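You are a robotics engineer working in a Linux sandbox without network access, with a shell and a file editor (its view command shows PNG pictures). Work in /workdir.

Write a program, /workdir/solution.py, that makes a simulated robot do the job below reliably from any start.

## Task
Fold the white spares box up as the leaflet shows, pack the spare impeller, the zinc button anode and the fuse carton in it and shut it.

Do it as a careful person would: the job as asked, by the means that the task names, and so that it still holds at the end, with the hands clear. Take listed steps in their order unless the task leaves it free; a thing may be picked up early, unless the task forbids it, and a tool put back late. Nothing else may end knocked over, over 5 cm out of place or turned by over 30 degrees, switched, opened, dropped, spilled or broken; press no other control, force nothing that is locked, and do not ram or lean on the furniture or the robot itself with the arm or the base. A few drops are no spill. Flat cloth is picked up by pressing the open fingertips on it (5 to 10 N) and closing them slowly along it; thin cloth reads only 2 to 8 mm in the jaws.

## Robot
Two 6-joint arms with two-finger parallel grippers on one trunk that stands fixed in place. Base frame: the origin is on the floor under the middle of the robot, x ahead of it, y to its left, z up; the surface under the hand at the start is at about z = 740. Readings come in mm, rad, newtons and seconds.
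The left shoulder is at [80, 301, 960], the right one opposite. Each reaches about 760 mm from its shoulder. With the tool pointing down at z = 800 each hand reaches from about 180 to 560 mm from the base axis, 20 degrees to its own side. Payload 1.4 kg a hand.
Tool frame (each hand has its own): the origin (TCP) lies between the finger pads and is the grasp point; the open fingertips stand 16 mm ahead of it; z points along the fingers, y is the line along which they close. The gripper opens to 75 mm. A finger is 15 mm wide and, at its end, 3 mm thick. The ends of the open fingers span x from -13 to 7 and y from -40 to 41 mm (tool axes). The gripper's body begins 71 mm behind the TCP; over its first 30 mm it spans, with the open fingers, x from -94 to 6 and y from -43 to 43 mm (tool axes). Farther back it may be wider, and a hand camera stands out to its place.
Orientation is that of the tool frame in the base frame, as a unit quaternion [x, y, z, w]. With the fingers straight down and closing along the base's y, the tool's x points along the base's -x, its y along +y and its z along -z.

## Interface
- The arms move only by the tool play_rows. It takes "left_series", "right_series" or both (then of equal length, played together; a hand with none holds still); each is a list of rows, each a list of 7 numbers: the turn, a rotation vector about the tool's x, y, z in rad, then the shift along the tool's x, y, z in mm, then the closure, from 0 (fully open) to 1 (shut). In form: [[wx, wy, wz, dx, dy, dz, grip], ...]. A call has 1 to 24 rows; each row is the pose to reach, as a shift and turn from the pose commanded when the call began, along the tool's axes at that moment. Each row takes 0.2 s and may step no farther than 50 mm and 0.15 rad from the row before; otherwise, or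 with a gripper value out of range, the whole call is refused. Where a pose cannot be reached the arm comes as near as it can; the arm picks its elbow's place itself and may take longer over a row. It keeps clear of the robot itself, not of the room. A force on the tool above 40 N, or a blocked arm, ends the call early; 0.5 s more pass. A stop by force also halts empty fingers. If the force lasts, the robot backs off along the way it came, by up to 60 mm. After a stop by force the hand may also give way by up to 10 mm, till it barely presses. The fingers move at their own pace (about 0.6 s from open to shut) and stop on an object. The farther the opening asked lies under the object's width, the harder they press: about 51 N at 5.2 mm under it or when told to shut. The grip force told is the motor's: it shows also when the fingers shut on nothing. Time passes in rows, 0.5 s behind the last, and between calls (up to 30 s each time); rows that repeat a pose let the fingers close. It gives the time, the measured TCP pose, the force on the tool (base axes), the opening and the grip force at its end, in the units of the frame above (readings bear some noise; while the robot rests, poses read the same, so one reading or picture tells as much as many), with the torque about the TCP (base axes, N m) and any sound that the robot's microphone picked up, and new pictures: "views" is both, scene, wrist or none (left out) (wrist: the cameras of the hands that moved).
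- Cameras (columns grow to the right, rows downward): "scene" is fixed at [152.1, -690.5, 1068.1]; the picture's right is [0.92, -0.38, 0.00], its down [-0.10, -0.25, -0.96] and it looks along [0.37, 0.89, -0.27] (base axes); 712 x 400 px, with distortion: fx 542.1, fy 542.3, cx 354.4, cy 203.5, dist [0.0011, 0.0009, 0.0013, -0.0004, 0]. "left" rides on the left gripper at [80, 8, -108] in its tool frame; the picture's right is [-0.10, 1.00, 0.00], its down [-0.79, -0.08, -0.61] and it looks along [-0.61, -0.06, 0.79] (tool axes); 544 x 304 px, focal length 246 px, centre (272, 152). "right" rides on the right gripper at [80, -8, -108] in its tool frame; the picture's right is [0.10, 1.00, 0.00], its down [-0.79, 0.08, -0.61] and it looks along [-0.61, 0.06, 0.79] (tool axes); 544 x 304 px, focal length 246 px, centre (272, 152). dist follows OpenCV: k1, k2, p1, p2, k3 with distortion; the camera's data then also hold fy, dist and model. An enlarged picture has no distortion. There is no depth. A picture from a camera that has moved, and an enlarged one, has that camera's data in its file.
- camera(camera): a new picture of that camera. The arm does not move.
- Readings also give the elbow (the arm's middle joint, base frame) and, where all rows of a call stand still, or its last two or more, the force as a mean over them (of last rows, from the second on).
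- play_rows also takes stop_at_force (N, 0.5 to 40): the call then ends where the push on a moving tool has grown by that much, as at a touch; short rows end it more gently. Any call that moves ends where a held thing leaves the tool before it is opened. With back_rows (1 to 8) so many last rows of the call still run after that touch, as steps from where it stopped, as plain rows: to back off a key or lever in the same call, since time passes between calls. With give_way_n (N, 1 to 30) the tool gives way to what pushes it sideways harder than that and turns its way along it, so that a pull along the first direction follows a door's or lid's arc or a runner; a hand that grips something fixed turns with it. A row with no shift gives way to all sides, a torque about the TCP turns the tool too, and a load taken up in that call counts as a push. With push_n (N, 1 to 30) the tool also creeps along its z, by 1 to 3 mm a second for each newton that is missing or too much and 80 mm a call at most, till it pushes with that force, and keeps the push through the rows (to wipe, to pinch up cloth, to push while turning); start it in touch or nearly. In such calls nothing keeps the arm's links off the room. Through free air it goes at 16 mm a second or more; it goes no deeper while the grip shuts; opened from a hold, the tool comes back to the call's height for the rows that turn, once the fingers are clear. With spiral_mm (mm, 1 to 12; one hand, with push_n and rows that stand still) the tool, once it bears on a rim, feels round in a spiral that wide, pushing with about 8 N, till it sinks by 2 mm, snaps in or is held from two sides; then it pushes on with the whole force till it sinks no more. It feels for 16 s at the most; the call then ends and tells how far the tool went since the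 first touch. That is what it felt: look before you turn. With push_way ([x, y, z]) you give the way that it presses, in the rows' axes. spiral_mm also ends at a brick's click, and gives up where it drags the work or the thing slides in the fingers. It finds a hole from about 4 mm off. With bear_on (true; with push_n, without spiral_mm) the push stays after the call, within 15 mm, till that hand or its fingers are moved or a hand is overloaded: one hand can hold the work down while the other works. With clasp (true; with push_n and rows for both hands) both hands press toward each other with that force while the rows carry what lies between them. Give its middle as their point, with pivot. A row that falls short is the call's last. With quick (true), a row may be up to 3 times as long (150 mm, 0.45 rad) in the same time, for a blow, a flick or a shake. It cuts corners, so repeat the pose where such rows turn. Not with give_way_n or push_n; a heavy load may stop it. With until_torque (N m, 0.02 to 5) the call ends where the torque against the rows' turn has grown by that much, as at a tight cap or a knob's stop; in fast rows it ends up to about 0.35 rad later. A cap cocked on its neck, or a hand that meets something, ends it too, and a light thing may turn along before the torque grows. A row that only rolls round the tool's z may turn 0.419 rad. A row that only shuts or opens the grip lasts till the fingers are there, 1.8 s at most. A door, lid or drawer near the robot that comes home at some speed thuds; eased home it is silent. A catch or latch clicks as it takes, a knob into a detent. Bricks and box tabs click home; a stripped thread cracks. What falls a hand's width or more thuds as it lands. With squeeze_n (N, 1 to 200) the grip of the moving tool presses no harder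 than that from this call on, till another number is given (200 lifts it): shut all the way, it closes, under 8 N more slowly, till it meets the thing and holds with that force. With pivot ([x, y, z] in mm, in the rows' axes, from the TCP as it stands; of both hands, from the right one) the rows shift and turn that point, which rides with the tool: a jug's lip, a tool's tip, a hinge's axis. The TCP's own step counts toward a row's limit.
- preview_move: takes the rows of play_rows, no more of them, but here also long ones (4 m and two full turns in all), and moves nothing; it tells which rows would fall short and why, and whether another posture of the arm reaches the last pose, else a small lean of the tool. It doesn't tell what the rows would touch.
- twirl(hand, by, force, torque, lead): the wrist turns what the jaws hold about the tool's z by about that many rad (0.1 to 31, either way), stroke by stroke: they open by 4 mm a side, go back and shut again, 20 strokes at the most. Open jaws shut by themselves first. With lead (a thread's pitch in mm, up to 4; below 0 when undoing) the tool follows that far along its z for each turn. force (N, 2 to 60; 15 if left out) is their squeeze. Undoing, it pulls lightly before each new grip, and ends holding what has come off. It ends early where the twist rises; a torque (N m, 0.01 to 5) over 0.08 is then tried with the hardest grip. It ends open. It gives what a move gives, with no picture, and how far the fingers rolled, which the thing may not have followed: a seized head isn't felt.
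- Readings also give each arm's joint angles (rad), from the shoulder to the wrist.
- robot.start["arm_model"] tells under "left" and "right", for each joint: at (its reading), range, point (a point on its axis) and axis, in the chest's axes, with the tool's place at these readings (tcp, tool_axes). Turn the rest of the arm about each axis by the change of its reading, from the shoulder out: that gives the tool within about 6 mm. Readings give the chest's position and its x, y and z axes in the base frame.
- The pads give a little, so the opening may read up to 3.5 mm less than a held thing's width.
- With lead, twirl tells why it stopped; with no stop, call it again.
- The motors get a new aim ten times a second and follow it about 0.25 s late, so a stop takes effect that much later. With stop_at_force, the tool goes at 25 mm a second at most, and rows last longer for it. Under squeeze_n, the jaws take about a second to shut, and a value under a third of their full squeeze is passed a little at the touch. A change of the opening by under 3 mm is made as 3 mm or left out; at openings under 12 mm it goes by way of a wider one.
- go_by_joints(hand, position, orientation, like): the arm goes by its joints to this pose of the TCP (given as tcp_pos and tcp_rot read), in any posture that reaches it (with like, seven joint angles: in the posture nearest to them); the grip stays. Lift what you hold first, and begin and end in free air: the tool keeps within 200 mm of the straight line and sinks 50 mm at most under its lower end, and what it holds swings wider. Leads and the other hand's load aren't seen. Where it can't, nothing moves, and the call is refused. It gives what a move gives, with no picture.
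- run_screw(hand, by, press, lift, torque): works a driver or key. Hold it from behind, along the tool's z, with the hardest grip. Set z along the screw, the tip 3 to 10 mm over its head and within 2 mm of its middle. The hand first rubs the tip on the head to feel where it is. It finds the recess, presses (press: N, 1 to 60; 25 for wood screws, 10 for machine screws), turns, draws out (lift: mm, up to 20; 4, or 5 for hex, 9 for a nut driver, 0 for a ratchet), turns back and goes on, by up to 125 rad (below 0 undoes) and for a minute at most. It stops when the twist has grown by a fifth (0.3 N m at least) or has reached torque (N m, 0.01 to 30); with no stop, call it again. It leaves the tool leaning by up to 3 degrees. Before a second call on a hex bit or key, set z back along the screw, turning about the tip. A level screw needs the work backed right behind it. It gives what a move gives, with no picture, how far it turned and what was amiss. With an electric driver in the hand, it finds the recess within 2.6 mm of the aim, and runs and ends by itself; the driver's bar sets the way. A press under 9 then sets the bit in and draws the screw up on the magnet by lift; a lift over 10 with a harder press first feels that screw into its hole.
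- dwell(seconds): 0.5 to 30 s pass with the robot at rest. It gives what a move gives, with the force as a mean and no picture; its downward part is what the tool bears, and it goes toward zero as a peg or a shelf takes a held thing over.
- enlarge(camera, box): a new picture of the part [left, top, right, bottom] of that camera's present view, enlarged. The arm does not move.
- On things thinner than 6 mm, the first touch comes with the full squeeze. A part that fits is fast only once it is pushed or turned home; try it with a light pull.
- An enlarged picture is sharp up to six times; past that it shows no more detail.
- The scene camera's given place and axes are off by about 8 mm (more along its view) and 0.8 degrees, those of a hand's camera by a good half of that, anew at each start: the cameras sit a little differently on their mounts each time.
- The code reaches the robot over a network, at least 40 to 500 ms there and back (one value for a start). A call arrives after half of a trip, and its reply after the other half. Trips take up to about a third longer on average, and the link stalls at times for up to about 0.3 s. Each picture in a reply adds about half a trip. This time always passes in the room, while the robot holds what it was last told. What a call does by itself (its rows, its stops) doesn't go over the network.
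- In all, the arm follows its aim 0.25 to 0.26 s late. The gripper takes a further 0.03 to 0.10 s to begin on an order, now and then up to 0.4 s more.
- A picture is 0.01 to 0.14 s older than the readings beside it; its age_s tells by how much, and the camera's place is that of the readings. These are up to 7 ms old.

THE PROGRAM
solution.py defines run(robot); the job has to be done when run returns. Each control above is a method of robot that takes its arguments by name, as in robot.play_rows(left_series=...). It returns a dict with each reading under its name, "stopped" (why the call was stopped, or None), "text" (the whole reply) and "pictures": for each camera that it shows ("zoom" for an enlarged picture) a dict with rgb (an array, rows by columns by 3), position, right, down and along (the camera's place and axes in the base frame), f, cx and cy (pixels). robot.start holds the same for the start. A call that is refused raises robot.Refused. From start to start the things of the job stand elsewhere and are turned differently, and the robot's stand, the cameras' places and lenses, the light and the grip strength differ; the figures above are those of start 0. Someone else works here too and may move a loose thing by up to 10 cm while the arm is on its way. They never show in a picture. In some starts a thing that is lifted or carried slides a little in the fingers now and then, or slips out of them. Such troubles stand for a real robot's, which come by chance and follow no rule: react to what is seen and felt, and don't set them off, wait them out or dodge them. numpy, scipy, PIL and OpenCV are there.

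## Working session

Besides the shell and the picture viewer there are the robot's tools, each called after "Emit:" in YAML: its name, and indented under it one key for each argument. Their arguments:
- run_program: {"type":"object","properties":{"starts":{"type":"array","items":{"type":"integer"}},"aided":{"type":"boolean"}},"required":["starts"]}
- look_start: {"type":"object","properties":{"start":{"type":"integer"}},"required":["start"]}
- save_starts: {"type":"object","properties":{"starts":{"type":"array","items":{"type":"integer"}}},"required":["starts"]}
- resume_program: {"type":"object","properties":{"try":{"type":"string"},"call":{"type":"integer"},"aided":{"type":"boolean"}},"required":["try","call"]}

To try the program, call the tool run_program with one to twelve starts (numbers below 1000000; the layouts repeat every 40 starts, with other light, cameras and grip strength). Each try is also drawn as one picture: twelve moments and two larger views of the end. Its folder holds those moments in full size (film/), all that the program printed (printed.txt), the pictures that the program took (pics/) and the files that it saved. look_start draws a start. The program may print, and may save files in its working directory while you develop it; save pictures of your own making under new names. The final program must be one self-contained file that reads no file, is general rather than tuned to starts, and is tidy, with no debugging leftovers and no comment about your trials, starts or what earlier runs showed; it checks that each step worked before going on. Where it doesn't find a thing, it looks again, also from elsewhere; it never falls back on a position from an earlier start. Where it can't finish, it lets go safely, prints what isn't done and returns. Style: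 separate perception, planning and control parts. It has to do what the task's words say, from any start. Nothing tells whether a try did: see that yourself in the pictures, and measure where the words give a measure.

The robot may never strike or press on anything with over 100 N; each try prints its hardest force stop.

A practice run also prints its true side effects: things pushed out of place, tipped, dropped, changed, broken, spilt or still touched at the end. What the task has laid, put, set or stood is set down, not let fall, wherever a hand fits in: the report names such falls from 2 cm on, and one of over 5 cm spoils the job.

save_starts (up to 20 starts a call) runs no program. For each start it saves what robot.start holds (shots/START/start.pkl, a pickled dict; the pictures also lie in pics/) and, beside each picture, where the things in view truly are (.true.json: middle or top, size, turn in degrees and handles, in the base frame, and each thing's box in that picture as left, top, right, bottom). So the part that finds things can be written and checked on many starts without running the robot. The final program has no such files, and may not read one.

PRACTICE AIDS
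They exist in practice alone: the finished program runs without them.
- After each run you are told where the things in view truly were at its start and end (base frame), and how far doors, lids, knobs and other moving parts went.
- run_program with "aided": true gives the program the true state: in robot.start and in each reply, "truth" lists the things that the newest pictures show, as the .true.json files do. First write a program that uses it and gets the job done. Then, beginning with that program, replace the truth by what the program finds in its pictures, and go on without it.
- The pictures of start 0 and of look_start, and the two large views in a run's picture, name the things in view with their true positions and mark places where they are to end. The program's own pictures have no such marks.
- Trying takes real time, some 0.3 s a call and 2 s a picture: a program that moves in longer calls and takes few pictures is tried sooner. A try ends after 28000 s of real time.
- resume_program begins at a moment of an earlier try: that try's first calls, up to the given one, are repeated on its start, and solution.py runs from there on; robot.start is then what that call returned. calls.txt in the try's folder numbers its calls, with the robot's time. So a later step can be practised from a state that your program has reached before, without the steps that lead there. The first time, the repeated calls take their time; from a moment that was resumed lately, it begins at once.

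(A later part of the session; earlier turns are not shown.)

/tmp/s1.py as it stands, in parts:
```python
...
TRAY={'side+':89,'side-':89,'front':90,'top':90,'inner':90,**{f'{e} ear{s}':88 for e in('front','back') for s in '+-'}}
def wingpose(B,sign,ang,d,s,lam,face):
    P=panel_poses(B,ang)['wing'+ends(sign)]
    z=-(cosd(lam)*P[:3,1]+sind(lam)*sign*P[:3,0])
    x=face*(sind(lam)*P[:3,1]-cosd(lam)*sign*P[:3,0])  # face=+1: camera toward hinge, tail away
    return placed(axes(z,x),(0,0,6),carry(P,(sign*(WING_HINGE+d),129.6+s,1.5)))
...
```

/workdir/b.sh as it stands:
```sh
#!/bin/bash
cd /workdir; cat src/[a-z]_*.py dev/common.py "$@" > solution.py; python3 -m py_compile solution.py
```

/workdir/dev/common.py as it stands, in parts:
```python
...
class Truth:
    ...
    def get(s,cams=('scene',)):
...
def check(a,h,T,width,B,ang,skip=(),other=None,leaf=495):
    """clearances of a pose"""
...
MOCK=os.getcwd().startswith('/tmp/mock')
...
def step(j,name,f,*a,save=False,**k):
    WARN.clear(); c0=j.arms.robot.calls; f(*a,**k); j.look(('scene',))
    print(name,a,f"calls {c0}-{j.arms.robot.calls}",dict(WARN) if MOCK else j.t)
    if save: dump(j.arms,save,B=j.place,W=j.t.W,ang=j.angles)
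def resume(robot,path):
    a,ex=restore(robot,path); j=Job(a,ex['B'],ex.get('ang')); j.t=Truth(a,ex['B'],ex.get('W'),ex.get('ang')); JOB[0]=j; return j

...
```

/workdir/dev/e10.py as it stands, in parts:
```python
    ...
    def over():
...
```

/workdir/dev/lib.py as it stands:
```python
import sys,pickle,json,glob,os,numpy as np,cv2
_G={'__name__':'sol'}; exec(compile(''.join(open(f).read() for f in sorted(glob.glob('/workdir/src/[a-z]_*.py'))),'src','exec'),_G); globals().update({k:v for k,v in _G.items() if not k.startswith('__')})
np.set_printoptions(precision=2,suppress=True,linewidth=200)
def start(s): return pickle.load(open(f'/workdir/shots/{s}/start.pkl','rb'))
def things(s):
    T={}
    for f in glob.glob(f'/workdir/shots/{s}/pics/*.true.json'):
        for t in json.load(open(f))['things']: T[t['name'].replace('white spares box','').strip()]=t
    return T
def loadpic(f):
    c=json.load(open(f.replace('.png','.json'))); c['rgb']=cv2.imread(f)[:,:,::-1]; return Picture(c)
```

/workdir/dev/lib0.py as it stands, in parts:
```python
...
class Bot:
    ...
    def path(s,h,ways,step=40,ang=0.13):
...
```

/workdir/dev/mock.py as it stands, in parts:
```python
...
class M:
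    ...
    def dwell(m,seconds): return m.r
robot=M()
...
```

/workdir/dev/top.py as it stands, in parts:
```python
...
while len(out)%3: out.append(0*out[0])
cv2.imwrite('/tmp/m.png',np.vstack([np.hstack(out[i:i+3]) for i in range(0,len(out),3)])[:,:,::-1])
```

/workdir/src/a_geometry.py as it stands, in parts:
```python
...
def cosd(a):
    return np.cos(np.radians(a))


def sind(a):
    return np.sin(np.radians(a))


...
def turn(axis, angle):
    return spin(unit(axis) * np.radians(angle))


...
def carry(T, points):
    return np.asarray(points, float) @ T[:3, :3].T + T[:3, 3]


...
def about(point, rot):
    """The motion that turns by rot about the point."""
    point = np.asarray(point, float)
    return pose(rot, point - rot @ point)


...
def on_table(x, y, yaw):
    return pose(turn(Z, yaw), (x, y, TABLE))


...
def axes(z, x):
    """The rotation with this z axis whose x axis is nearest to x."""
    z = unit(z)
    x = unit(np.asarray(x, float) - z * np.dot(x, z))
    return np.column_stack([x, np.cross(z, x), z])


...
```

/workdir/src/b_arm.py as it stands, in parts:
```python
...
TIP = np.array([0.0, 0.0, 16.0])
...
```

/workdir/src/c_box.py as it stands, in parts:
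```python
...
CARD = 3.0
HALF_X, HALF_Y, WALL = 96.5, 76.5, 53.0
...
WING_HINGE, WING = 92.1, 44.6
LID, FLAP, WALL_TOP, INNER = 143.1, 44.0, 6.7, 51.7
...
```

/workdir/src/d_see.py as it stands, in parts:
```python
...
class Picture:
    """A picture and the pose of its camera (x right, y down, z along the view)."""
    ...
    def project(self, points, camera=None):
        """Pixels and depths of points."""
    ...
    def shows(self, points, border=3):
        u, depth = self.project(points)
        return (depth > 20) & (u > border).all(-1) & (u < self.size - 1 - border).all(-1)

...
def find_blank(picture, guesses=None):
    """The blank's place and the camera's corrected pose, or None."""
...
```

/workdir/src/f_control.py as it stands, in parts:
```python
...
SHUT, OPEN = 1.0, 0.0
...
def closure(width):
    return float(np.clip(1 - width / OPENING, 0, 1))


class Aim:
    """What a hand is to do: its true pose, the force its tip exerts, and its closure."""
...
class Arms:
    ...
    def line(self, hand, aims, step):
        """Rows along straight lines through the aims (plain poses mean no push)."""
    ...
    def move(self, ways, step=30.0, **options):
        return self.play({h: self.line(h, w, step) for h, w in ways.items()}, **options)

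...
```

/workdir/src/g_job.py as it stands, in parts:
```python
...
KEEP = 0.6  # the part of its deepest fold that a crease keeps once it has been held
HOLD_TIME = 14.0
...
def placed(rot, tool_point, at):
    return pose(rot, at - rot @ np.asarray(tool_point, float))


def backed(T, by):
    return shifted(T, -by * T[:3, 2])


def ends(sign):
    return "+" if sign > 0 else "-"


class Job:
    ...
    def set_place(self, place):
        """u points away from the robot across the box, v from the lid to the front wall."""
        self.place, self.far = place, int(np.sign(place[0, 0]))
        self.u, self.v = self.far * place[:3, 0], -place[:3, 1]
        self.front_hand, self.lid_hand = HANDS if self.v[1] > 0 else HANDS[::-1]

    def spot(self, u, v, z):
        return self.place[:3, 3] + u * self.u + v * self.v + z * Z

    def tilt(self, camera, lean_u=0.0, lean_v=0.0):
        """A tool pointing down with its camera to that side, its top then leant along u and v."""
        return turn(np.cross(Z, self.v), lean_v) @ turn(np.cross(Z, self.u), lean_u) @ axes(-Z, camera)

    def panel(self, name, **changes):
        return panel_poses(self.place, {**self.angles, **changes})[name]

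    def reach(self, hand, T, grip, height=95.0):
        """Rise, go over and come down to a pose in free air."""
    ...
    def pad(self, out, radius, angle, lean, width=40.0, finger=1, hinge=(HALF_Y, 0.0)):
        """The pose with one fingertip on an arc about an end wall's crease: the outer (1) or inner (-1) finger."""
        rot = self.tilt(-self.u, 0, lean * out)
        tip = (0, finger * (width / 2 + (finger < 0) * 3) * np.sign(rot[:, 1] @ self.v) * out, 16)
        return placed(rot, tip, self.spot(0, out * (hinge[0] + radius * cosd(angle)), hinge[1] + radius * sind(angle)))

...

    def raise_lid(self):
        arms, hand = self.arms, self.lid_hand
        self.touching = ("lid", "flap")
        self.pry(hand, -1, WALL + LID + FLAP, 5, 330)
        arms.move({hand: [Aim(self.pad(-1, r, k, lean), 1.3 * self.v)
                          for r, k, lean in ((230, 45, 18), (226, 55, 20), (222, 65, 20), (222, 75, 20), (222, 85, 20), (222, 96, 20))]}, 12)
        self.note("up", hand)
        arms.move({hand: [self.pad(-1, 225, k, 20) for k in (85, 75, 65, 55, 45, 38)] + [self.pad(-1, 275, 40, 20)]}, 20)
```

Emit:
resume_program:
  try: "035_start35"
  call: 303
  aided: true

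```text
start 35: the program ran to its end; ended at 730 s after 16 calls; force stops 0; side effects: spares box is still touched; picture: runs/036_start35/film.png
truly, at the start (base frame, mm): white spares box middle [354.0, 55.0, 741.0], turned -178.0 degrees; spare impeller middle [314.0, 360.0, 751.0], turned 137.0 degrees; white spares box inside top [354.0, 53.0, 743.0], turned -178.0 degrees; zinc button anode middle [408.0, 293.0, 750.0], turned 128.0 degrees; fuse carton middle [422.0, -425.0, 750.0], turned 141.0 degrees; white spares box right back ear middle [234.0, -52.0, 741.0], turned to 0.0 degrees (shut 90.0, open 0.0); white spares box right lid wing middle [248.0, -153.0, 741.0], turned to 0.0 degrees (shut 90.0, open 0.0); white spares box back wall middle [357.0, -48.0, 741.0], turned to -0.0 degrees (shut 90.0, open 0.0); white spares box lid middle [361.0, -146.0, 741.0], turned to 0.0 degrees (shut 90.0, open 0.0); white spares box right side middle [231.0, 51.0, 741.0], turned to -0.0 degrees (shut 90.0, open 0.0); white spares box inner wall middle [348.0, 217.0, 741.0], turned to -0.0 degrees (shut 90.0, open 0.0); white spares box wall top middle [349.0, 188.0, 741.0], turned to -0.0 degrees (shut 90.0, open 0.0); white spares box front wall middle [350.0, 158.0, 741.0], turned to -0.0 degrees (shut 90.0, open 0.0); white spares box right front ear middle [227.0, 153.0, 741.0], turned to -0.0 degrees (shut 90.0, open 0.0); white spares box lid flap middle [364.0, -240.0, 741.0], turned to 0.0 degrees (shut 90.0, open 0.0); white spares box left back ear middle [480.0, -43.0, 741.0], turned to 0.0 degrees (shut 90.0, open 0.0)
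truly, at the end (base frame, mm): white spares box middle [357.0, 64.0, 741.0], turned -180.0 degrees; spare impeller middle [314.0, 360.0, 751.0], turned 137.0 degrees; white spares box inside top [357.0, 62.0, 743.0], turned -180.0 degrees; zinc button anode middle [443.0, 371.0, 750.0], turned 125.0 degrees; fuse carton middle [422.0, -425.0, 750.0], turned 141.0 degrees; white spares box inner wall middle [357.0, 133.0, 768.0], turned to 89.1 degrees (shut 90.0, open 0.0); white spares box front wall middle [357.0, 141.0, 768.0], turned to 89.5 degrees (shut 90.0, open 0.0); white spares box wall top middle [357.0, 137.0, 795.0], turned to 90.2 degrees (shut 90.0, open 0.0); white spares box right side middle [260.0, 64.0, 768.0], turned to 89.2 degrees (shut 90.0, open 0.0); white spares box left side middle [454.0, 64.0, 768.0], turned to 89.2 degrees (shut 90.0, open 0.0); white spares box right back ear middle [290.0, -11.0, 768.0], turned to 86.7 degrees (shut 90.0, open 0.0); white spares box left back ear middle [425.0, -11.0, 768.0], turned to 86.7 degrees (shut 90.0, open 0.0); white spares box back wall middle [358.0, -40.0, 742.0], turned to 0.3 degrees (shut 90.0, open 0.0); white spares box lid flap middle [358.0, -231.0, 742.0], turned to 0.8 degrees (shut 90.0, open 0.0); white spares box lid middle [358.0, -138.0, 742.0], turned to -0.5 degrees (shut 90.0, open 0.0); white spares box right lid wing middle [246.0, -141.0, 742.0], turned to 0.0 degrees (shut 90.0, open 0.0)
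truly, parts that move: white spares box right back ear turns from 90 (shut) to 0 (open) degrees: 0 at the start, 0 to 86.7 on the way, 86.7 at the end; white spares box right lid wing turns from 90 (shut) to 0 (open) degrees: 0 at the start, 0 to 0 on the way, 0 at the end; white spares box back wall turns from 90 (shut) to 0 (open) degrees: -0 at the start, -0.2 to 10.2 on the way, 0.3 at the end; white spares box lid turns from 90 (shut) to 0 (open) degrees: 0 at the start, -0.5 to 11.4 on the way, -0.5 at the end; white spares box right side turns from 90 (shut) to 0 (open) degrees: -0 at the start, -0 to 89.2 on the way, 89.2 at the end; white spares box inner wall turns from 90 (shut) to 0 (open) degrees: -0 at the start, -0 to 99.1 on the way, 89.1 at the end; white spares box wall top turns from 90 (shut) to 0 (open) degrees: -0 at the start, -0 to 90.2 on the way, 90.2 at the end; white spares box front wall turns from 90 (shut) to 0 (open) degrees: -0 at the start, -0 to 89.6 on the way, 89.5 at the end
hold ('left', 25, 20, 20) calls 304-308 [358 49 179.4 t0] backE+=87 backE-=87 front=90 frontE+=90 frontE-=90 inner=89 side+=89 side-=89 top=90
  pressed r [  -8.1 -295.7    3.6] e[-7.9 -0.9  0.8] F[ 0.7  5.6 -2.5] w40.5 [358 49 179.4 t0] 
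  lifted r [  -2.3 -229.2  155.5] e[-2.1  9.7  4.1] F[0.9 1.  2.8] w40.0 [358 49 179.5 t0] 
  up r [  0.1 -27.9 221.4] e[ 0.3  6.7 -6.2] F[0.6 0.7 1.4] w40.0 [358 49 179.4 t0] 
lid () calls 308-319 [358 50 179.5 t0] backE+=87 backE-=87 front=90 frontE+=90? frontE-=90? inner=89 side+=89 side-=89 top=90
DUMP lid 319
```

```bash
cd /workdir && python3 - <<'E'
s=open('src/g_job.py').read()
s=s[:s.index("    def raise_lid(self):")]
s+='''    def front_grip(self, tip=0.0):
        """The pose that has the front wall between the pads, with the tray tipped forward by so much."""
        T = placed(self.tilt(-self.u), TIP, self.spot(0, 73.2, 22))
        return about(self.spot(0, 78, 0), turn(np.cross(Z, self.v), tip)) @ T

    def hold_front(self):
        hand, T = self.front_hand, self.front_grip()
        self.touching = ("front", "top", "inner")
        self.reach(hand, T, closure(32))
        self.arms.move({hand: [Aim(T, grip=SHUT), T, T, T, Aim(T, -8 * Z)]}, squeeze_n=200)

    def raise_lid(self):
        arms, hand = self.arms, self.lid_hand
        self.touching = ("lid", "flap", "front", "top", "inner")
        self.reach(hand, self.pad(-1, 290, 6, 35), closure(40))
        arms.move({self.front_hand: [Aim(self.front_grip(k), -4 * Z) for k in (3, 6, 9)]}, 5)
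        self.note("tipped", hand)
        arms.move({hand: [self.pad(-1, 260, 2, 35), self.pad(-1, 226, 3, 35)]}, 10)
        arms.move({self.front_hand: [Aim(self.front_grip(k), -8 * Z) for k in (6, 3, -1)]}, 5)
        self.note("hooked", hand)
        arms.move({hand: [Aim(self.pad(-1, 224, k, np.interp(k, [20, 60], [35, 20])), 1.3 * (sind(k) * self.v + cosd(k) * Z))
                          for k in np.arange(10, 95, 7)]}, 12)
        self.note("up", hand)
        arms.move({hand: [self.pad(-1, 224, k, 20) for k in (85, 75, 65, 55, 45, 38)] + [self.pad(-1, 275, 40, 20)]}, 20)
'''
open('src/g_job.py','w').write(s)
E
cat > dev/e11.py <<'E'
def run(robot):
    j=resume(robot,'/workdir/runs/035_start35/over.pkl'); F,L=j.front_hand,j.lid_hand; a=j.arms
    step(j,'hold',j.hold_front)
    step(j,'lid',j.raise_lid,save='lid')
E
./b.sh dev/e11.py; python3 dev/mock.py 35
```

```text
hold () calls 304-307 {}
lid () calls 307-315 {}
DUMP lid 315
```

Emit:
resume_program:
  try: "035_start35"
  call: 303
  aided: true

```text
start 35: the program ran to its end; ended at 729 s after 17 calls; force stops 0; side effects: spares box front is still touched; spares box inner is still touched; picture: runs/037_start35/film.png
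truly, at the start (base frame, mm): white spares box middle [354.0, 55.0, 741.0], turned -178.0 degrees; spare impeller middle [314.0, 360.0, 751.0], turned 137.0 degrees; white spares box inside top [354.0, 53.0, 743.0], turned -178.0 degrees; zinc button anode middle [408.0, 293.0, 750.0], turned 128.0 degrees; fuse carton middle [422.0, -425.0, 750.0], turned 141.0 degrees; white spares box right back ear middle [234.0, -52.0, 741.0], turned to 0.0 degrees (shut 90.0, open 0.0); white spares box right lid wing middle [248.0, -153.0, 741.0], turned to 0.0 degrees (shut 90.0, open 0.0); white spares box back wall middle [357.0, -48.0, 741.0], turned to -0.0 degrees (shut 90.0, open 0.0); white spares box lid middle [361.0, -146.0, 741.0], turned to 0.0 degrees (shut 90.0, open 0.0); white spares box right side middle [231.0, 51.0, 741.0], turned to -0.0 degrees (shut 90.0, open 0.0); white spares box inner wall middle [348.0, 217.0, 741.0], turned to -0.0 degrees (shut 90.0, open 0.0); white spares box wall top middle [349.0, 188.0, 741.0], turned to -0.0 degrees (shut 90.0, open 0.0); white spares box front wall middle [350.0, 158.0, 741.0], turned to -0.0 degrees (shut 90.0, open 0.0); white spares box right front ear middle [227.0, 153.0, 741.0], turned to -0.0 degrees (shut 90.0, open 0.0); white spares box lid flap middle [364.0, -240.0, 741.0], turned to 0.0 degrees (shut 90.0, open 0.0); white spares box left back ear middle [480.0, -43.0, 741.0], turned to 0.0 degrees (shut 90.0, open 0.0)
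truly, at the end (base frame, mm): white spares box middle [359.0, 76.0, 741.0], turned -179.0 degrees; spare impeller middle [314.0, 360.0, 751.0], turned 137.0 degrees; white spares box inside top [359.0, 75.0, 743.0], turned -179.0 degrees; zinc button anode middle [443.0, 371.0, 750.0], turned 125.0 degrees; fuse carton middle [422.0, -425.0, 750.0], turned 141.0 degrees; white spares box inner wall middle [358.0, 146.0, 768.0], turned to 90.7 degrees (shut 90.0, open 0.0); white spares box front wall middle [358.0, 153.0, 768.0], turned to 90.5 degrees (shut 90.0, open 0.0); white spares box wall top middle [358.0, 149.0, 794.0], turned to 89.9 degrees (shut 90.0, open 0.0); white spares box lid flap middle [361.0, -173.0, 872.0], turned to 1.4 degrees (shut 90.0, open 0.0); white spares box right side middle [262.0, 75.0, 768.0], turned to 89.3 degrees (shut 90.0, open 0.0); white spares box left side middle [455.0, 77.0, 768.0], turned to 89.3 degrees (shut 90.0, open 0.0); white spares box right back ear middle [292.0, 1.0, 768.0], turned to 87.1 degrees (shut 90.0, open 0.0); white spares box left back ear middle [427.0, 2.0, 768.0], turned to 87.1 degrees (shut 90.0, open 0.0); white spares box lid middle [360.0, -103.0, 810.0], turned to 16.7 degrees (shut 90.0, open 0.0); white spares box back wall middle [359.0, -25.0, 752.0], turned to 24.4 degrees (shut 90.0, open 0.0); white spares box right lid wing middle [248.0, -106.0, 813.0], turned to 0.0 degrees (shut 90.0, open 0.0)
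truly, parts that move: white spares box right back ear turns from 90 (shut) to 0 (open) degrees: 0 at the start, 0 to 87.7 on the way, 87.1 at the end; white spares box right lid wing turns from 90 (shut) to 0 (open) degrees: 0 at the start, 0 to 0 on the way, 0 at the end; white spares box back wall turns from 90 (shut) to 0 (open) degrees: -0 at the start, -1.3 to 63.4 on the way, 24.4 at the end; white spares box lid turns from 90 (shut) to 0 (open) degrees: 0 at the start, -0.3 to 36.7 on the way, 16.7 at the end; white spares box right side turns from 90 (shut) to 0 (open) degrees: -0 at the start, -0 to 89.3 on the way, 89.3 at the end; white spares box inner wall turns from 90 (shut) to 0 (open) degrees: -0 at the start, -0 to 90.7 on the way, 90.7 at the end; white spares box wall top turns from 90 (shut) to 0 (open) degrees: -0 at the start, -0 to 90.6 on the way, 89.9 at the end; white spares box front wall turns from 90 (shut) to 0 (open) degrees: -0 at the start, -0 to 90.5 on the way, 90.5 at the end
hold () calls 304-308 [358 50 179.5 t0] backE+=87 backE-=87 front=90 frontE+=90? frontE-=90? inner=90 side+=89 side-=89 top=90
  tipped r [  -7.1 -351.8   44.4] e[-6.9 -3.3  2.5] F[ 1.1  2.3 -0.8] w40.0 [358 56 179.5 t8] 
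  hooked r [  -3.8 -307.9   19.3] e[ -3.6 -22.1  -4. ] F[ 0.9  7.3 -1.5] w39.7 [360 70 179.9 t0] b=6 lid=7
  up r [ -0.4 -38.  223.4] e[-0.3  4.2 -6.9] F[0.5 0.9 1.8] w40.0 [359 63 179.9 t0] b=63 flap=2 lid=37
lid () calls 308-320 [359 62 179.8 t0] back=24 backE+=87 backE-=87 flap=1 front=90 frontE+=90? frontE-=90? inner=91 lid=17 side+=89 side-=89 top=90
DUMP lid 320
```

```bash
cd /workdir && python3 - <<'E'
s=open('src/g_job.py').read()
s=s[:s.index("    def raise_lid(self):")]
s+='''    def lid_grip(self, back, lid):
        P = self.panel("lid", back=back, lid=lid)
        return placed(axes(-P[:3, 1], -self.u), TIP, carry(P, (0, HALF_Y + WALL + LID - 18, CARD / 2)))

    def raise_lid(self):
        arms, hand = self.arms, self.lid_hand
        self.touching = ("lid", "flap", "front", "top", "inner")
        self.reach(hand, self.pad(-1, 285, 3, 45, 70), closure(70))
        arms.move({self.front_hand: [Aim(self.front_grip(k), -4 * Z) for k in (3, 6)]}, 5)
        self.note("tipped", hand)
        arms.move({hand: [self.pad(-1, 260, 2.5, 45, 70), self.pad(-1, 222, 3, 45, 70)]}, 10)
        arms.move({self.front_hand: [Aim(self.front_grip(k), -8 * Z) for k in (3, -1)]}, 5)
        self.note("hooked", hand)
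        arms.move({hand: [self.pad(-1, r, k, 45, 70) for r, k in ((220, 10), (216, 20), (210, 30), (205, 38), (178, 39))]}, 12)
        T = self.lid_grip(33, 12)
        arms.move({hand: [Aim(T, grip=closure(20)), Aim(T, grip=SHUT), T, T]}, 12)
        self.note("pinched", hand)
        arms.move({hand: [self.lid_grip(k, np.interp(k, [33, 60], [12, 0])) for k in np.linspace(40, 94, 9)]}, 12)
        self.note("up", hand)
        arms.robot.dwell(seconds=HOLD_TIME)
        self.note("held", hand)
        T = self.lid_grip(52, 2)
        arms.move({hand: [self.lid_grip(k, 1) for k in (80, 70, 60)] + [T, Aim(T, grip=closure(30)), T, backed(T, 85)]}, 20)
'''
open('src/g_job.py','w').write(s)
E
./b.sh dev/e11.py; python3 dev/mock.py 35
```

```text
hold () calls 304-307 {}
lid () calls 307-317 {}
DUMP lid 317
```

Emit:
resume_program:
  try: "035_start35"
  call: 303
  aided: true

```text
start 35: the program ran to its end; ended at 748 s after 21 calls; force stops 0; side effects: spares box front is still touched; spares box inner is still touched; picture: runs/038_start35/film.png
truly, at the start (base frame, mm): white spares box middle [354.0, 55.0, 741.0], turned -178.0 degrees; spare impeller middle [314.0, 360.0, 751.0], turned 137.0 degrees; white spares box inside top [354.0, 53.0, 743.0], turned -178.0 degrees; zinc button anode middle [408.0, 293.0, 750.0], turned 128.0 degrees; fuse carton middle [422.0, -425.0, 750.0], turned 141.0 degrees; white spares box right back ear middle [234.0, -52.0, 741.0], turned to 0.0 degrees (shut 90.0, open 0.0); white spares box right lid wing middle [248.0, -153.0, 741.0], turned to 0.0 degrees (shut 90.0, open 0.0); white spares box back wall middle [357.0, -48.0, 741.0], turned to -0.0 degrees (shut 90.0, open 0.0);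 white spares box lid middle [361.0, -146.0, 741.0], turned to 0.0 degrees (shut 90.0, open 0.0); white spares box right side middle [231.0, 51.0, 741.0], turned to -0.0 degrees (shut 90.0, open 0.0); white spares box inner wall middle [348.0, 217.0, 741.0], turned to -0.0 degrees (shut 90.0, open 0.0); white spares box wall top middle [349.0, 188.0, 741.0], turned to -0.0 degrees (shut 90.0, open 0.0); white spares box front wall middle [350.0, 158.0, 741.0], turned to -0.0 degrees (shut 90.0, open 0.0); white spares box right front ear middle [227.0, 153.0, 741.0], turned to -0.0 degrees (shut 90.0, open 0.0); white spares box lid flap middle [364.0, -240.0, 741.0], turned to 0.0 degrees (shut 90.0, open 0.0); white spares box left back ear middle [480.0, -43.0, 741.0], turned to 0.0 degrees (shut 90.0, open 0.0)
truly, at the end (base frame, mm): white spares box middle [358.0, 66.0, 741.0], turned -180.0 degrees; spare impeller middle [314.0, 360.0, 751.0], turned 137.0 degrees; white spares box inside top [358.0, 64.0, 743.0], turned -180.0 degrees; zinc button anode middle [443.0, 371.0, 750.0], turned 125.0 degrees; fuse carton middle [422.0, -425.0, 750.0], turned 141.0 degrees; white spares box inner wall middle [358.0, 135.0, 768.0], turned to 90.2 degrees (shut 90.0, open 0.0); white spares box front wall middle [358.0, 142.0, 768.0], turned to 90.4 degrees (shut 90.0, open 0.0); white spares box wall top middle [358.0, 138.0, 794.0], turned to 90.4 degrees (shut 90.0, open 0.0); white spares box lid flap middle [358.0, -170.0, 890.0], turned to 0.8 degrees (shut 90.0, open 0.0); white spares box right side middle [261.0, 65.0, 768.0], turned to 89.3 degrees (shut 90.0, open 0.0); white spares box left side middle [455.0, 66.0, 768.0], turned to 89.3 degrees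 (shut 90.0, open 0.0); white spares box lid middle [358.0, -104.0, 825.0], turned to 5.5 degrees (shut 90.0, open 0.0); white spares box right back ear middle [290.0, -9.0, 768.0], turned to 87.1 degrees (shut 90.0, open 0.0); white spares box left back ear middle [426.0, -9.0, 768.0], turned to 87.1 degrees (shut 90.0, open 0.0); white spares box back wall middle [358.0, -32.0, 758.0], turned to 38.8 degrees (shut 90.0, open 0.0); white spares box right lid wing middle [246.0, -106.0, 827.0], turned to 0.0 degrees (shut 90.0, open 0.0)
truly, parts that move: white spares box right back ear turns from 90 (shut) to 0 (open) degrees: 0 at the start, 0 to 89.2 on the way, 87.1 at the end; white spares box right lid wing turns from 90 (shut) to 0 (open) degrees: 0 at the start, 0 to 0 on the way, 0 at the end; white spares box back wall turns from 90 (shut) to 0 (open) degrees: -0 at the start, -1.2 to 83.8 on the way, 38.8 at the end; white spares box lid turns from 90 (shut) to 0 (open) degrees: 0 at the start, -0.2 to 17.6 on the way, 5.5 at the end; white spares box right side turns from 90 (shut) to 0 (open) degrees: -0 at the start, -0 to 89.3 on the way, 89.3 at the end; white spares box inner wall turns from 90 (shut) to 0 (open) degrees: -0 at the start, -0 to 90.3 on the way, 90.2 at the end; white spares box wall top turns from 90 (shut) to 0 (open) degrees: -0 at the start, -0 to 90.4 on the way, 90.4 at the end; white spares box front wall turns from 90 (shut) to 0 (open) degrees: -0 at the start, -0 to 90.4 on the way, 90.4 at the end
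hold () calls 304-308 [358 51 179.5 t0] backE+=87 backE-=87 front=90 frontE+=90? frontE-=90? inner=90 side+=89 side-=89 top=90
  tipped r [  -7.8 -339.5   42.3] e[-7.7 -3.2  2.6] F[0.9 2.2 0.1] w69.9 [357 54 179.0 t5] 
  hooked r [  -6.5 -279.1   36.6] e[-6.3 -5.7  0.2] F[0.7 2.7 0.2] w69.9 [357 52 179.1 t0] lid=3
  pinched r [  -5.4 -211.9  115. ] e[-5.3 -2.5 -3.8] F[ 0.7 -0.1  1.6] w2.4 [357 52 179.1 t0] b=28 flap=2 lid=17
  up r [ -4.3 -71.1 177.4] e[-4.1 -6.9 -1.8] F[ 0.5  1.2 -0.1] w2.4 [358 51 179.3 t0] b=79 bE+=89 lid=18
  held r [ -4.3 -71.1 177.4] e[-4.1 -6.9 -1.8] F[ 0.5  1.2 -0.1] w2.4 [358 51 179.3 t0] b=84 bE+=89 lid=13
lid () calls 308-324 [358 51 179.3 t0] back=39 backE+=87 backE-=87 front=90 frontE+=90? frontE-=90? inner=90 lid=6 side+=89 side-=89 top=90
DUMP lid 324
```

```bash
cd /workdir
cat > /tmp/s2.py <<'E'
exec(open('/tmp/s1.py').read().split("if __name__")[0])
B=on_table(345,0,180); j=Job(a,B,TRAY); h=j.lid_hand; H=j.front_grip()
for sign,face,lam in((j.far,1,-12),(j.far,1,0),(j.far,1,12),(-j.far,1,0),(-j.far,1,15),(-j.far,1,35),(-j.far,-1,0),(-j.far,-1,20)):
    w='wing'+ends(sign); print('far' if sign==j.far else 'near',face,lam)
    for al in(30,44,60,75):
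        row=[]
        for th in(0,25,50,100,125,148):
            ang={**TRAY,'back':al-5,'lid':5,w:th}
            c=check(a,h,wingpose(B,sign,ang,37,113,lam,face),3,B,ang,(w,),H,345+161); c['hands']+=15; c['leaf']-=10
            for n in('lid','flap'): c.pop(n)
            k=min(c,key=c.get); row.append(f"{c[k]:4.0f} {k[:5]:5s}")
        print('  ',al,*row)
E
python3 /tmp/s2.py; python3 - <<'E'
import sys; sys.path.insert(0,'/workdir/dev')
from lib import *
for s in range(40):
    T=things(s); print(s,[(k,t.get('centre'),t.get('size'),t.get('yaw')) for k,t in T.items() if 'leaf' in k or 'sign' in k or 'stand' in k],end=';')
E
```

```text
far 1 -12
   30  -22 leaf   -16 leaf    13 leaf   -21 room   -79 room   -93 room 
   44   -6 leaf    -1 leaf    25 leaf    28 room   -29 room   -79 room 
   60    8 leaf    11 leaf    34 leaf    44 wing-    8 room   -40 room 
   75   18 leaf    18 leaf    38 leaf    44 wing-   32 room   -13 room 
far 1 0
   30  -40 leaf   -31 leaf     3 leaf    14 room   -35 room   -84 room 
   44  -25 leaf   -18 leaf    14 leaf    44 room    -2 room   -49 room 
   60  -10 leaf    -7 leaf    21 leaf    51 wing-   24 room   -21 room 
   75   -1 leaf    -1 leaf    23 leaf    35 hands   33 hands    0 room 
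far 1 12
   30  -77 leaf   -45 leaf    -5 leaf    34 room    -3 room   -45 room 
   44  -46 leaf   -32 leaf     4 leaf    56 room    17 room   -24 room 
   60  -28 leaf   -22 leaf    10 leaf    56 wing-   36 room    -5 room 
   75  -26 room   -26 room   -25 room    22 hands   16 hands   11 room 
near 1 0
   30  -32 beam   -78 room   -73 room    36 room    38 beam    29 beam 
   44  -79 room   -64 room    -1 room    51 wing+   51 wing+   51 wing+
   60  -60 room     1 room    50 room    51 wing+   51 wing+   51 wing+
   75  -20 room    31 room    51 wing+   51 wing+   51 wing+   51 wing+
near 1 15
   30  -32 beam   -93 room   -13 room    57 wing+   57 wing+   51 room 
   44 -103 room    -9 room    28 room    57 wing+   57 wing+   53 wing-
   60  -25 room    34 room    55 room    57 wing+   54 room    49 room 
   75    3 room    53 room    57 wing+   41 room    35 room    33 room 
near 1 35
   30  -42 room   -55 room     5 room    52 wing+   49 room    26 room 
   44  -99 room    -1 room    29 room    52 wing+   40 room    24 room 
   60   -1 room    31 room    52 wing+   38 room    22 room    13 room 
   75   25 beam    41 beam    51 room     8 hands   -2 room    -6 room 
near -1 0
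   30   -4 beam    29 beam    26 beam    33 wing+   19 beam    14 room 
   44   33 wing+   33 wing+   33 wing+   33 wing+    8 room   -33 room 
   60   33 wing+   33 wing+   33 wing+    5 room   -39 room   -81 room 
   75   33 wing+   33 wing+   33 wing+  -28 room   -73 room  -102 room 
near -1 20
   30  -24 beam     1 beam    15 beam    39 beam    36 beam    12 room 
   44   18 room    23 room    33 room    29 room    -1 room   -27 room 
   60   32 room    41 room    53 room   -11 room   -42 room   -70 room 
   75   56 wing+   56 wing+   34 room   -41 room   -75 room  -105 room 
0 [];1 [];2 [];3 [];4 [];5 [];6 [];7 [];8 [];9 [];10 [];11 [];12 [];13 [];14 [];15 [];16 [];17 [];18 [];19 [];20 [];21 [];22 [];23 [];24 [];25 [];26 [];27 [];28 [];29 [];30 [];31 [];32 [];33 [];34 [];35 [];36 [];37 [];38 [];39 [];
```

```bash
cd /workdir && cat > /tmp/s2.py <<'E'
exec(open('/tmp/s1.py').read().split("if __name__")[0])
for y0,de,cases in((110,0,((1,1,0),(-1,1,0),(-1,1,15),(-1,1,30))),(110,12,((1,1,0),(1,1,10),(-1,1,15))),(110,22,((1,1,0),(1,1,15)))):
  B=on_table(345,y0,180-de); j=Job(a,B,TRAY); h=j.lid_hand; H=j.front_grip()
  for sg,face,lam in cases:
    sign=sg*j.far
    w='wing'+ends(sign); print(y0,de,'far' if sign==j.far else 'near',face,lam)
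    for al in(44,58,72):
        row=[]
        for th in(0,25,50,100,125,148):
            ang={**TRAY,'back':min(al-5,45),'lid':al-min(al-5,45),w:th}
            c=check(a,h,wingpose(B,sign,ang,37,113,lam,face),3,B,ang,(w,),H,345+161); c['hands']+=15; c['leaf']-=10
            for n in('lid','flap',w): c.pop(n)
            k=min(c,key=c.get); row.append(f"{c[k]:4.0f} {k[:5]:5s}")
        print('  ',al,*row)
E
python3 /tmp/s2.py
```

```text
110 0 far 1 0
   44  -25 leaf   -18 leaf    14 leaf    80 room    40 room    -2 room 
   58  -13 leaf   -10 leaf    19 leaf    73 room    50 room     8 room 
   72   -6 leaf    -5 leaf     9 room    44 room    56 room    18 room 
110 0 near 1 0
   44  -24 room    22 room    36 room    62 room    57 beam    58 wing-
   58   -9 room    40 room    61 beam    91 room    91 side+   58 wing-
   72    1 room    48 room    62 beam    73 room    72 room    58 wing-
110 0 near 1 15
   44  -11 beam    18 room    43 room    85 room    87 room    53 wing-
   58   13 room    40 beam    59 beam    71 room    63 room    53 wing-
   72   19 room    47 beam    61 beam    42 room    36 room    37 room 
110 0 near 1 30
   44  -32 beam    15 beam    44 beam    72 room    55 room    44 room 
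   58   -0 beam    31 beam    54 beam    42 room    29 room    25 room 
   72   19 beam    38 beam    53 beam     9 room    -2 room    -1 room 
110 12 far 1 0
   44   35 leaf    36 leaf    59 leaf    91 room    71 room    31 room 
   58   38 leaf    36 leaf    54 leaf    91 side-   77 room    38 room 
   72   33 leaf    32 leaf    45 leaf    59 room    61 hands   44 room 
110 12 far 1 10
   44   21 leaf    21 leaf    47 leaf    92 side-   78 room    43 room 
   58   24 leaf    21 leaf    42 leaf    76 room    83 room    47 room 
   72   19 leaf    14 room    10 room    39 room    48 hands   52 room 
110 12 near 1 15
   44  -11 beam     5 beam    24 beam    55 beam    64 beam    53 wing-
   58   10 beam    22 beam    37 beam    64 beam    75 beam    53 wing-
   72   23 beam    31 beam    44 beam    42 room    43 room    50 room 
110 22 far 1 0
   44   84 room    87 leaf    88 room    72 room    58 room    45 room 
   58   80 leaf    80 leaf    88 side-   91 side-   91 side-   58 wing+
   72   68 leaf    66 room    63 room    64 hands   61 hands   58 wing+
110 22 far 1 15
   44   64 leaf    62 leaf    81 leaf    92 side-   71 room    49 room 
   58   57 leaf    56 leaf    57 room    75 room    90 hands   53 wing+
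   72   42 room    25 room    16 room    35 room    42 hands   53 wing+
```

```bash
cd /workdir && python3 - <<'E'
s=open('src/g_job.py').read()
s=s.replace('''        T = self.lid_grip(52, 2)
        arms.move({hand: [self.lid_grip(k, 1) for k in (80, 70, 60)] + [T, Aim(T, grip=closure(30)), T, backed(T, 85)]}, 20)
''','''        T = self.lid_grip(41, 20)
        arms.move({hand: [self.lid_grip(*k) for k in ((80, 8), (70, 22), (58, 38), (50, 52), (48, 52), (44, 35))]
                   + [T, Aim(T, grip=closure(30)), T, backed(T, 85)]}, 20)

    def move_tray(self, place):
        hand, before = self.front_hand, self.front_grip()
        self.set_place(place)
        T = self.front_grip()
        self.arms.move({hand: [before, T, T, Aim(T, -8 * Z)]}, 10)

    def fold_wing(self, sign, top=150.0):
        arms, hand, wing = self.arms, self.lid_hand, "wing" + ends(sign)
        self.touching = (wing, "front", "top", "inner")
        slant, least = (5, 0) if sign == self.far else (15, 22)

        def held(angle):
            P = self.panel(wing, **{wing: max(angle, least)})
            rot = axes(-cosd(slant) * P[:3, 1] - sind(slant) * sign * P[:3, 0], -sign * P[:3, 0])
            return placed(rot, (0, 0, 6), carry(self.panel(wing, **{wing: angle}), (sign * (WING_HINGE + 36), 241, CARD / 2)))

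        begin = self.angles.get(wing, 0)
        self.reach(hand, backed(held(begin), 40), closure(34))
        T = held(max(begin, least))
        arms.move({hand: [held(begin), Aim(T, grip=closure(14)), T, Aim(T, grip=SHUT), T, T]}, 12, squeeze_n=200)
        self.note("pinched", hand)
        for part in np.array_split(np.linspace(max(begin, least), top, 13)[1:], 3):
            arms.move({hand: [held(k) for k in part]}, 10)
            self.note(part[-1], hand)
        arms.robot.dwell(seconds=HOLD_TIME)
        self.note("held", hand)
        rest = KEEP * top
        T = held(rest)
        arms.move({hand: [held(k) for k in np.linspace(top, rest, 6)[1:]] + [Aim(T, grip=closure(22)), T, backed(T, 45)]}, 10)
        self.angles[wing] = rest
''')
open('src/g_job.py','w').write(s)
E
cat > dev/e11.py <<'E'
def run(robot):
    j=resume(robot,'/workdir/runs/035_start35/over.pkl'); F,L=j.front_hand,j.lid_hand; a=j.arms
    keep=Job.note; Job.note=lambda *a:None
    step(j,'hold',j.hold_front)
    step(j,'lid',j.raise_lid)
    if MOCK: j.angles.update(back=39,lid=20)
    Job.note=keep
    step(j,'move',lambda:j.move_tray(on_table(350,110,168)),save='lid')
    step(j,'wing',j.fold_wing,-j.far)
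    step(j,'wing',j.fold_wing,j.far,save='wings')
E
./b.sh dev/e11.py; python3 dev/mock.py 35
```

```text
hold () calls 304-307 {}
lid () calls 307-317 {'room': (1, 'r', 317)}
move () calls 317-318 {}
DUMP lid 318
wing (1,) calls 318-327 {'flap': (-1, 'r', 327), 'lid': (6, 'r', 319), 'beam': (5, 'r', 322)}
wing (-1,) calls 327-335 {'lid': (3, 'r', 328), 'flap': (-1, 'r', 333)}
DUMP wings 335
```

Emit:
resume_program:
  try: "035_start35"
  call: 303
  aided: true

```text
start 35: the program crashed; ended at 759 s after 21 calls; force stops 0; side effects: spares box front is still touched; spares box inner is still touched; picture: runs/039_start35/film.png
truly, at the start (base frame, mm): white spares box middle [354.0, 55.0, 741.0], turned -178.0 degrees; spare impeller middle [314.0, 360.0, 751.0], turned 137.0 degrees; white spares box inside top [354.0, 53.0, 743.0], turned -178.0 degrees; zinc button anode middle [408.0, 293.0, 750.0], turned 128.0 degrees; fuse carton middle [422.0, -425.0, 750.0], turned 141.0 degrees; white spares box right back ear middle [234.0, -52.0, 741.0], turned to 0.0 degrees (shut 90.0, open 0.0); white spares box right lid wing middle [248.0, -153.0, 741.0], turned to 0.0 degrees (shut 90.0, open 0.0); white spares box back wall middle [357.0, -48.0, 741.0], turned to -0.0 degrees (shut 90.0, open 0.0); white spares box lid middle [361.0, -146.0, 741.0], turned to 0.0 degrees (shut 90.0, open 0.0); white spares box right side middle [231.0, 51.0, 741.0], turned to -0.0 degrees (shut 90.0, open 0.0); white spares box inner wall middle [348.0, 217.0, 741.0], turned to -0.0 degrees (shut 90.0, open 0.0); white spares box wall top middle [349.0, 188.0, 741.0], turned to -0.0 degrees (shut 90.0, open 0.0); white spares box front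 wall middle [350.0, 158.0, 741.0], turned to -0.0 degrees (shut 90.0, open 0.0); white spares box right front ear middle [227.0, 153.0, 741.0], turned to -0.0 degrees (shut 90.0, open 0.0); white spares box lid flap middle [364.0, -240.0, 741.0], turned to 0.0 degrees (shut 90.0, open 0.0); white spares box left back ear middle [480.0, -43.0, 741.0], turned to 0.0 degrees (shut 90.0, open 0.0)
truly, at the end (base frame, mm): white spares box middle [350.0, 123.0, 742.0], turned 169.0 degrees; spare impeller middle [314.0, 360.0, 751.0], turned 137.0 degrees; zinc button anode middle [443.0, 371.0, 750.0], turned 125.0 degrees; fuse carton middle [422.0, -425.0, 750.0], turned 141.0 degrees; white spares box inner wall middle [364.0, 192.0, 769.0], turned to 90.9 degrees (shut 90.0, open 0.0); white spares box front wall middle [365.0, 199.0, 769.0], turned to 89.6 degrees (shut 90.0, open 0.0); white spares box wall top middle [364.0, 195.0, 795.0], turned to 89.7 degrees (shut 90.0, open 0.0); white spares box right side middle [255.0, 142.0, 768.0], turned to 89.3 degrees (shut 90.0, open 0.0); white spares box left side middle [445.0, 105.0, 769.0], turned to 89.3 degrees (shut 90.0, open 0.0); white spares box lid flap middle [308.0, -83.0, 912.0], turned to 0.9 degrees (shut 90.0, open 0.0); white spares box right lid wing middle [209.0, -12.0, 837.0], turned to 0.0 degrees (shut 90.0, open 0.0); white spares box right back ear middle [269.0, 63.0, 769.0], turned to 87.1 degrees (shut 90.0, open 0.0); white spares box left back ear middle [402.0, 37.0, 769.0], turned to 87.1 degrees (shut 90.0, open 0.0); white spares box back wall middle [331.0, 28.0, 759.0], turned to 39.2 degrees (shut 90.0, open 0.0); white spares box lid middle [319.0, -32.0, 835.0], turned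 to 16.5 degrees (shut 90.0, open 0.0); white spares box left lid wing middle [429.0, -55.0, 838.0], turned to 0.0 degrees (shut 90.0, open 0.0)
truly, parts that move: white spares box right back ear turns from 90 (shut) to 0 (open) degrees: 0 at the start, 0 to 89 on the way, 87.1 at the end; white spares box right lid wing turns from 90 (shut) to 0 (open) degrees: 0 at the start, 0 to 0 on the way, 0 at the end; white spares box back wall turns from 90 (shut) to 0 (open) degrees: -0 at the start, -1.3 to 81.1 on the way, 39.2 at the end; white spares box lid turns from 90 (shut) to 0 (open) degrees: 0 at the start, -0.3 to 17.5 on the way, 16.5 at the end; white spares box right side turns from 90 (shut) to 0 (open) degrees: -0 at the start, -0 to 89.3 on the way, 89.3 at the end; white spares box inner wall turns from 90 (shut) to 0 (open) degrees: -0 at the start, -0 to 90.9 on the way, 90.9 at the end; white spares box wall top turns from 90 (shut) to 0 (open) degrees: -0 at the start, -0 to 90.4 on the way, 89.7 at the end; white spares box front wall turns from 90 (shut) to 0 (open) degrees: -0 at the start, -0 to 90.4 on the way, 89.6 at the end
319 [359 69 179.5 t0] backE+=87 backE-=87 front=90 frontE+=90? frontE-=90? inner=90 lid=17 side+=89 side-=89 top=90
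move () calls 319-321 [355 125 167.9 t0] backE+=87 backE-=87 front=90 frontE+=90? frontE-=90? inner=91 lid=16 side+=89 side-=89 top=90
DUMP lid 321
  TEXT 323 right hand out of reach, approached as far as the arm can: row 10 (row 10: the arm would meet the robot's body; short by 3.0 mm and 0.035 rad)
!! 323 out of reach ["right hand out of reach, approached as far as the arm can: row 10 (row 10: the arm would meet the robot's body; short by 3.0 mm and 0.035 rad)"]
Traceback (most recent call last):
  File "solution.py", line 1163, in run
    step(j,'wing',j.fold_wing,-j.far)
    ~~~~^^^^^^^^^^^^^^^^^^^^^^^^^^^^^
  File "solution.py", line 1145, in step
    WARN.clear(); c0=j.arms.robot.calls; f(*a,**k); j.look(('scene',))
                                         ~^^^^^^^^
  File "solution.py", line 985, in fold_wing
    self.reach(hand, backed(held(begin), 40), closure(34))
    ~~~~~~~~~~^^^^^^^^^^^^^^^^^^^^^^^^^^^^^^^^^^^^^^^^^^^^
  File "solution.py", line 784, in reach
    arms.move({hand: [T]}, 20)
    ~~~~~~~~~^^^^^^^^^^^^^^^^^
  File "solution.py", line 684, in move
    return self.play({h: self.line(h, w, step) for h, w in ways.items()}, **options)
           ~~~~~~~~~^^^^^^^^^^^^^^^^^^^^^^^^^^^^^^^^^^^^^^^^^^^^^^^^^^^^^^^^^^^^^^^^
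  File "solution.py", line 1139, in _checked
    r=_play2(self,series,**o)
  File "solution.py", line 1052, in _logged
    r=_play(self,series,**o); LOG.append(dict(reply={k:v for k,v in self.reply.items() if k not in('pictures','truth')},told=dict(self.told),wanted=dict(self.wanted),lead=dict(self.lead),trim=dict(self.trim),push=dict(self.push),call=self.robot.calls))
  File "solution.py", line 655, in play
    self.reply = self.robot.play_rows(**arguments, **options)
                 ~~~~~~~~~~~~~~~~~~~~^^^^^^^^^^^^^^^^^^^^^^^^
  File "solution.py", line 1044, in g
    s.calls+=1; r=f(**k); s.truth=r.get('truth',s.truth)
                  ~^^^^^
Refused: row 4 steps farther than a row can; nothing moved
```

```bash
cd /workdir && cat > /tmp/r.py <<'E'
import sys; sys.path.insert(0,'/workdir/dev')
from lib import *
out=[]
for s in range(40):
    p=Picture(start(s)['pictures']['scene']); B,cam=find_blank(p); p.pose=cam
    if p.shows(np.array([[50,0,860.],[50,0,1000]])).all() and len(out)<6:
        im=p.rgb.copy()
        for x,c in((0,(255,0,0)),(50,(0,255,0)),(100,(0,0,255))):
            u=p.project(np.array([[x,0,858.],[x,0,1100]]))[0].astype(int); cv2.line(im,tuple(u[0]),tuple(u[1]),c,1)
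        cv2.putText(im,f"{s} {cam[:3,3].round()}",(5,20),0,.6,(255,255,0),2); out.append(im)
print(len(out))
while len(out)%2: out.append(0*out[0])
cv2.imwrite('/tmp/m.png',np.vstack([np.hstack(out[i:i+2]) for i in range(0,len(out),2)])[:,:,::-1])
E
python3 /tmp/r.py
```

```text
6
```

View /tmp/m.png

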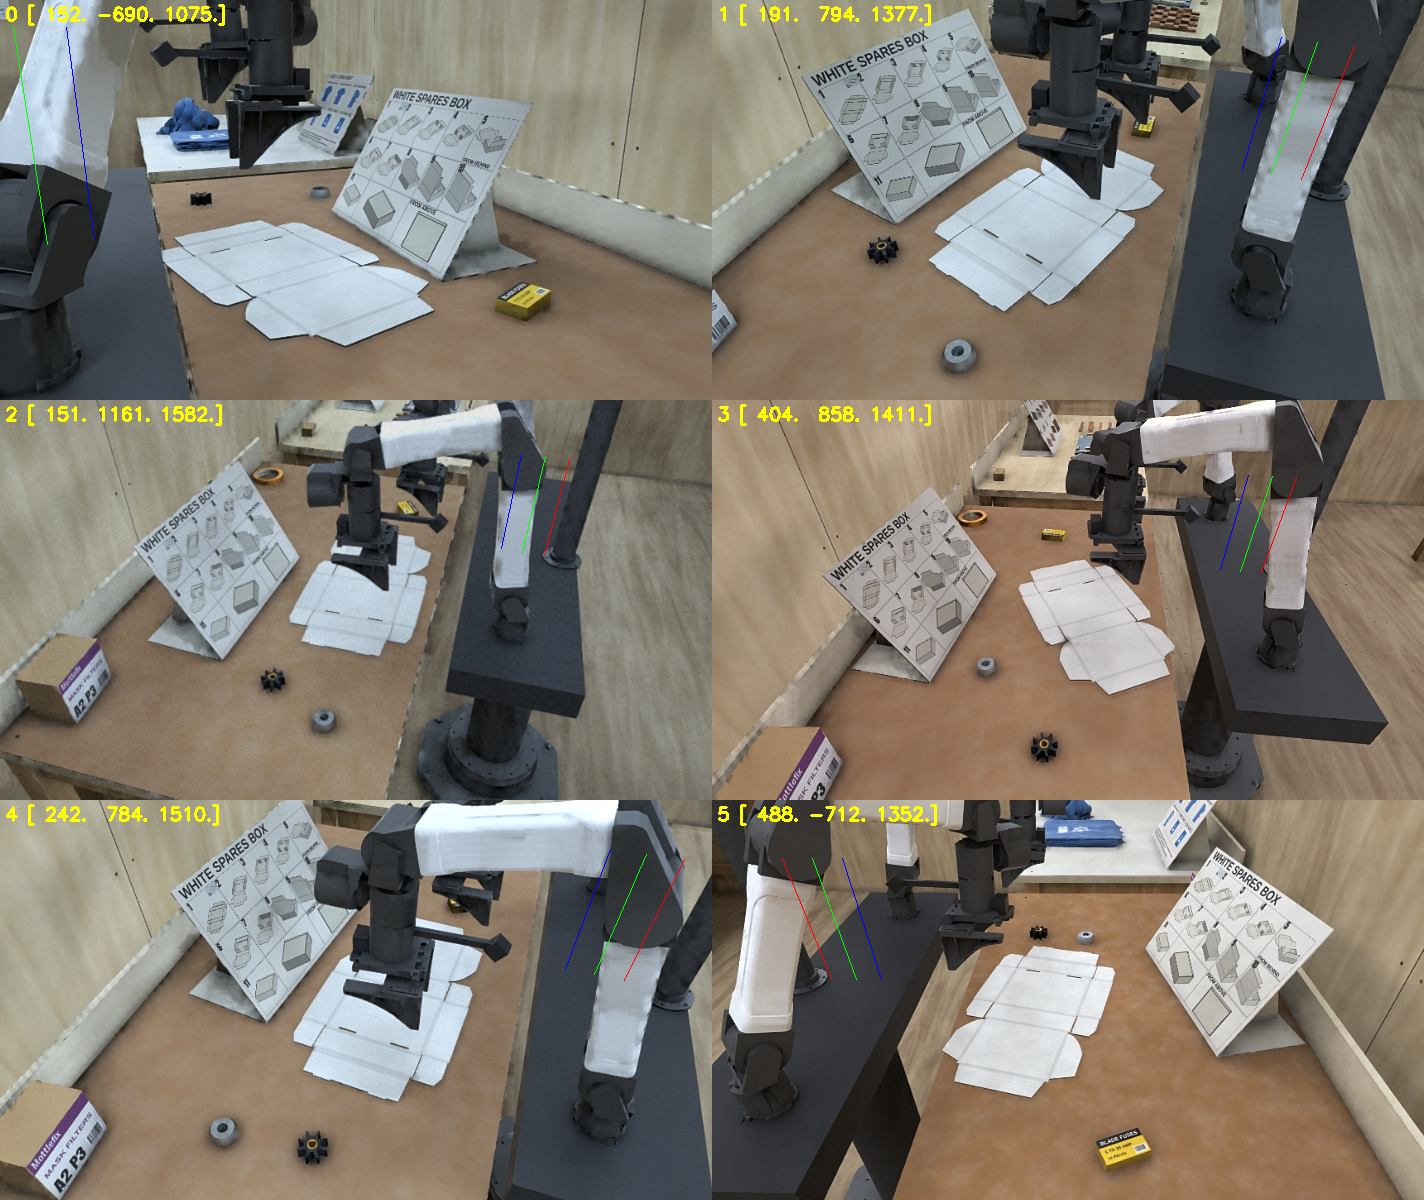

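```bash
cd /workdir && cat > /tmp/r.py <<'E'
import sys; sys.path.insert(0,'/workdir/dev')
from lib import *
# leaflet corners picked in the pictures: size and lean
for s,px in((5,[(1214-712,848-800),(1333-712,928-800),(1217-712,1056-800),(1145-712,938-800)]),(0,[(395,89),(532,103),(444,281),(333,211)]),(1,[(801-712,76),(980-712,0),(1040-712,112),(894-712,221)]),(3,[(824-712,578-400),(937-712,487-400),(995-712,567-400),(931-712,682-400)])):
    p=Picture(start(s)['pictures']['scene']); B,cam=find_blank(p); p.pose=cam
    def C(x):
        T=on_table(x[0],x[1],x[2]); w,h,l=x[3:]
        return carry(T,[(h*sind(l),w/2,h*cosd(l)),(h*sind(l),-w/2,h*cosd(l)),(0,-w/2,0),(0,w/2,0)])
    k=[0,2,3] if s==1 else [0,1,2,3]
    r=least_squares(lambda x:np.r_[(p.project(C(x))[0]-px)[k].ravel(),0.001*(x[3]-410)],[600,0,0,410,290,30]); print(s,r.x,np.abs(r.fun).max())
E
python3 /tmp/r.py
```

```text
5 [720.93 142.49  11.55 451.93 297.14  30.61] 3.737917819467924
0 [560.17 173.71   3.6  415.38 300.81  29.37] 0.9998858997740001
1 [652.47 -30.45 -13.86 502.94 298.35  29.13] 0.09294394116096061
3 [736.78 100.16  -5.32 452.83 292.42  30.23] 2.046173346037449
```

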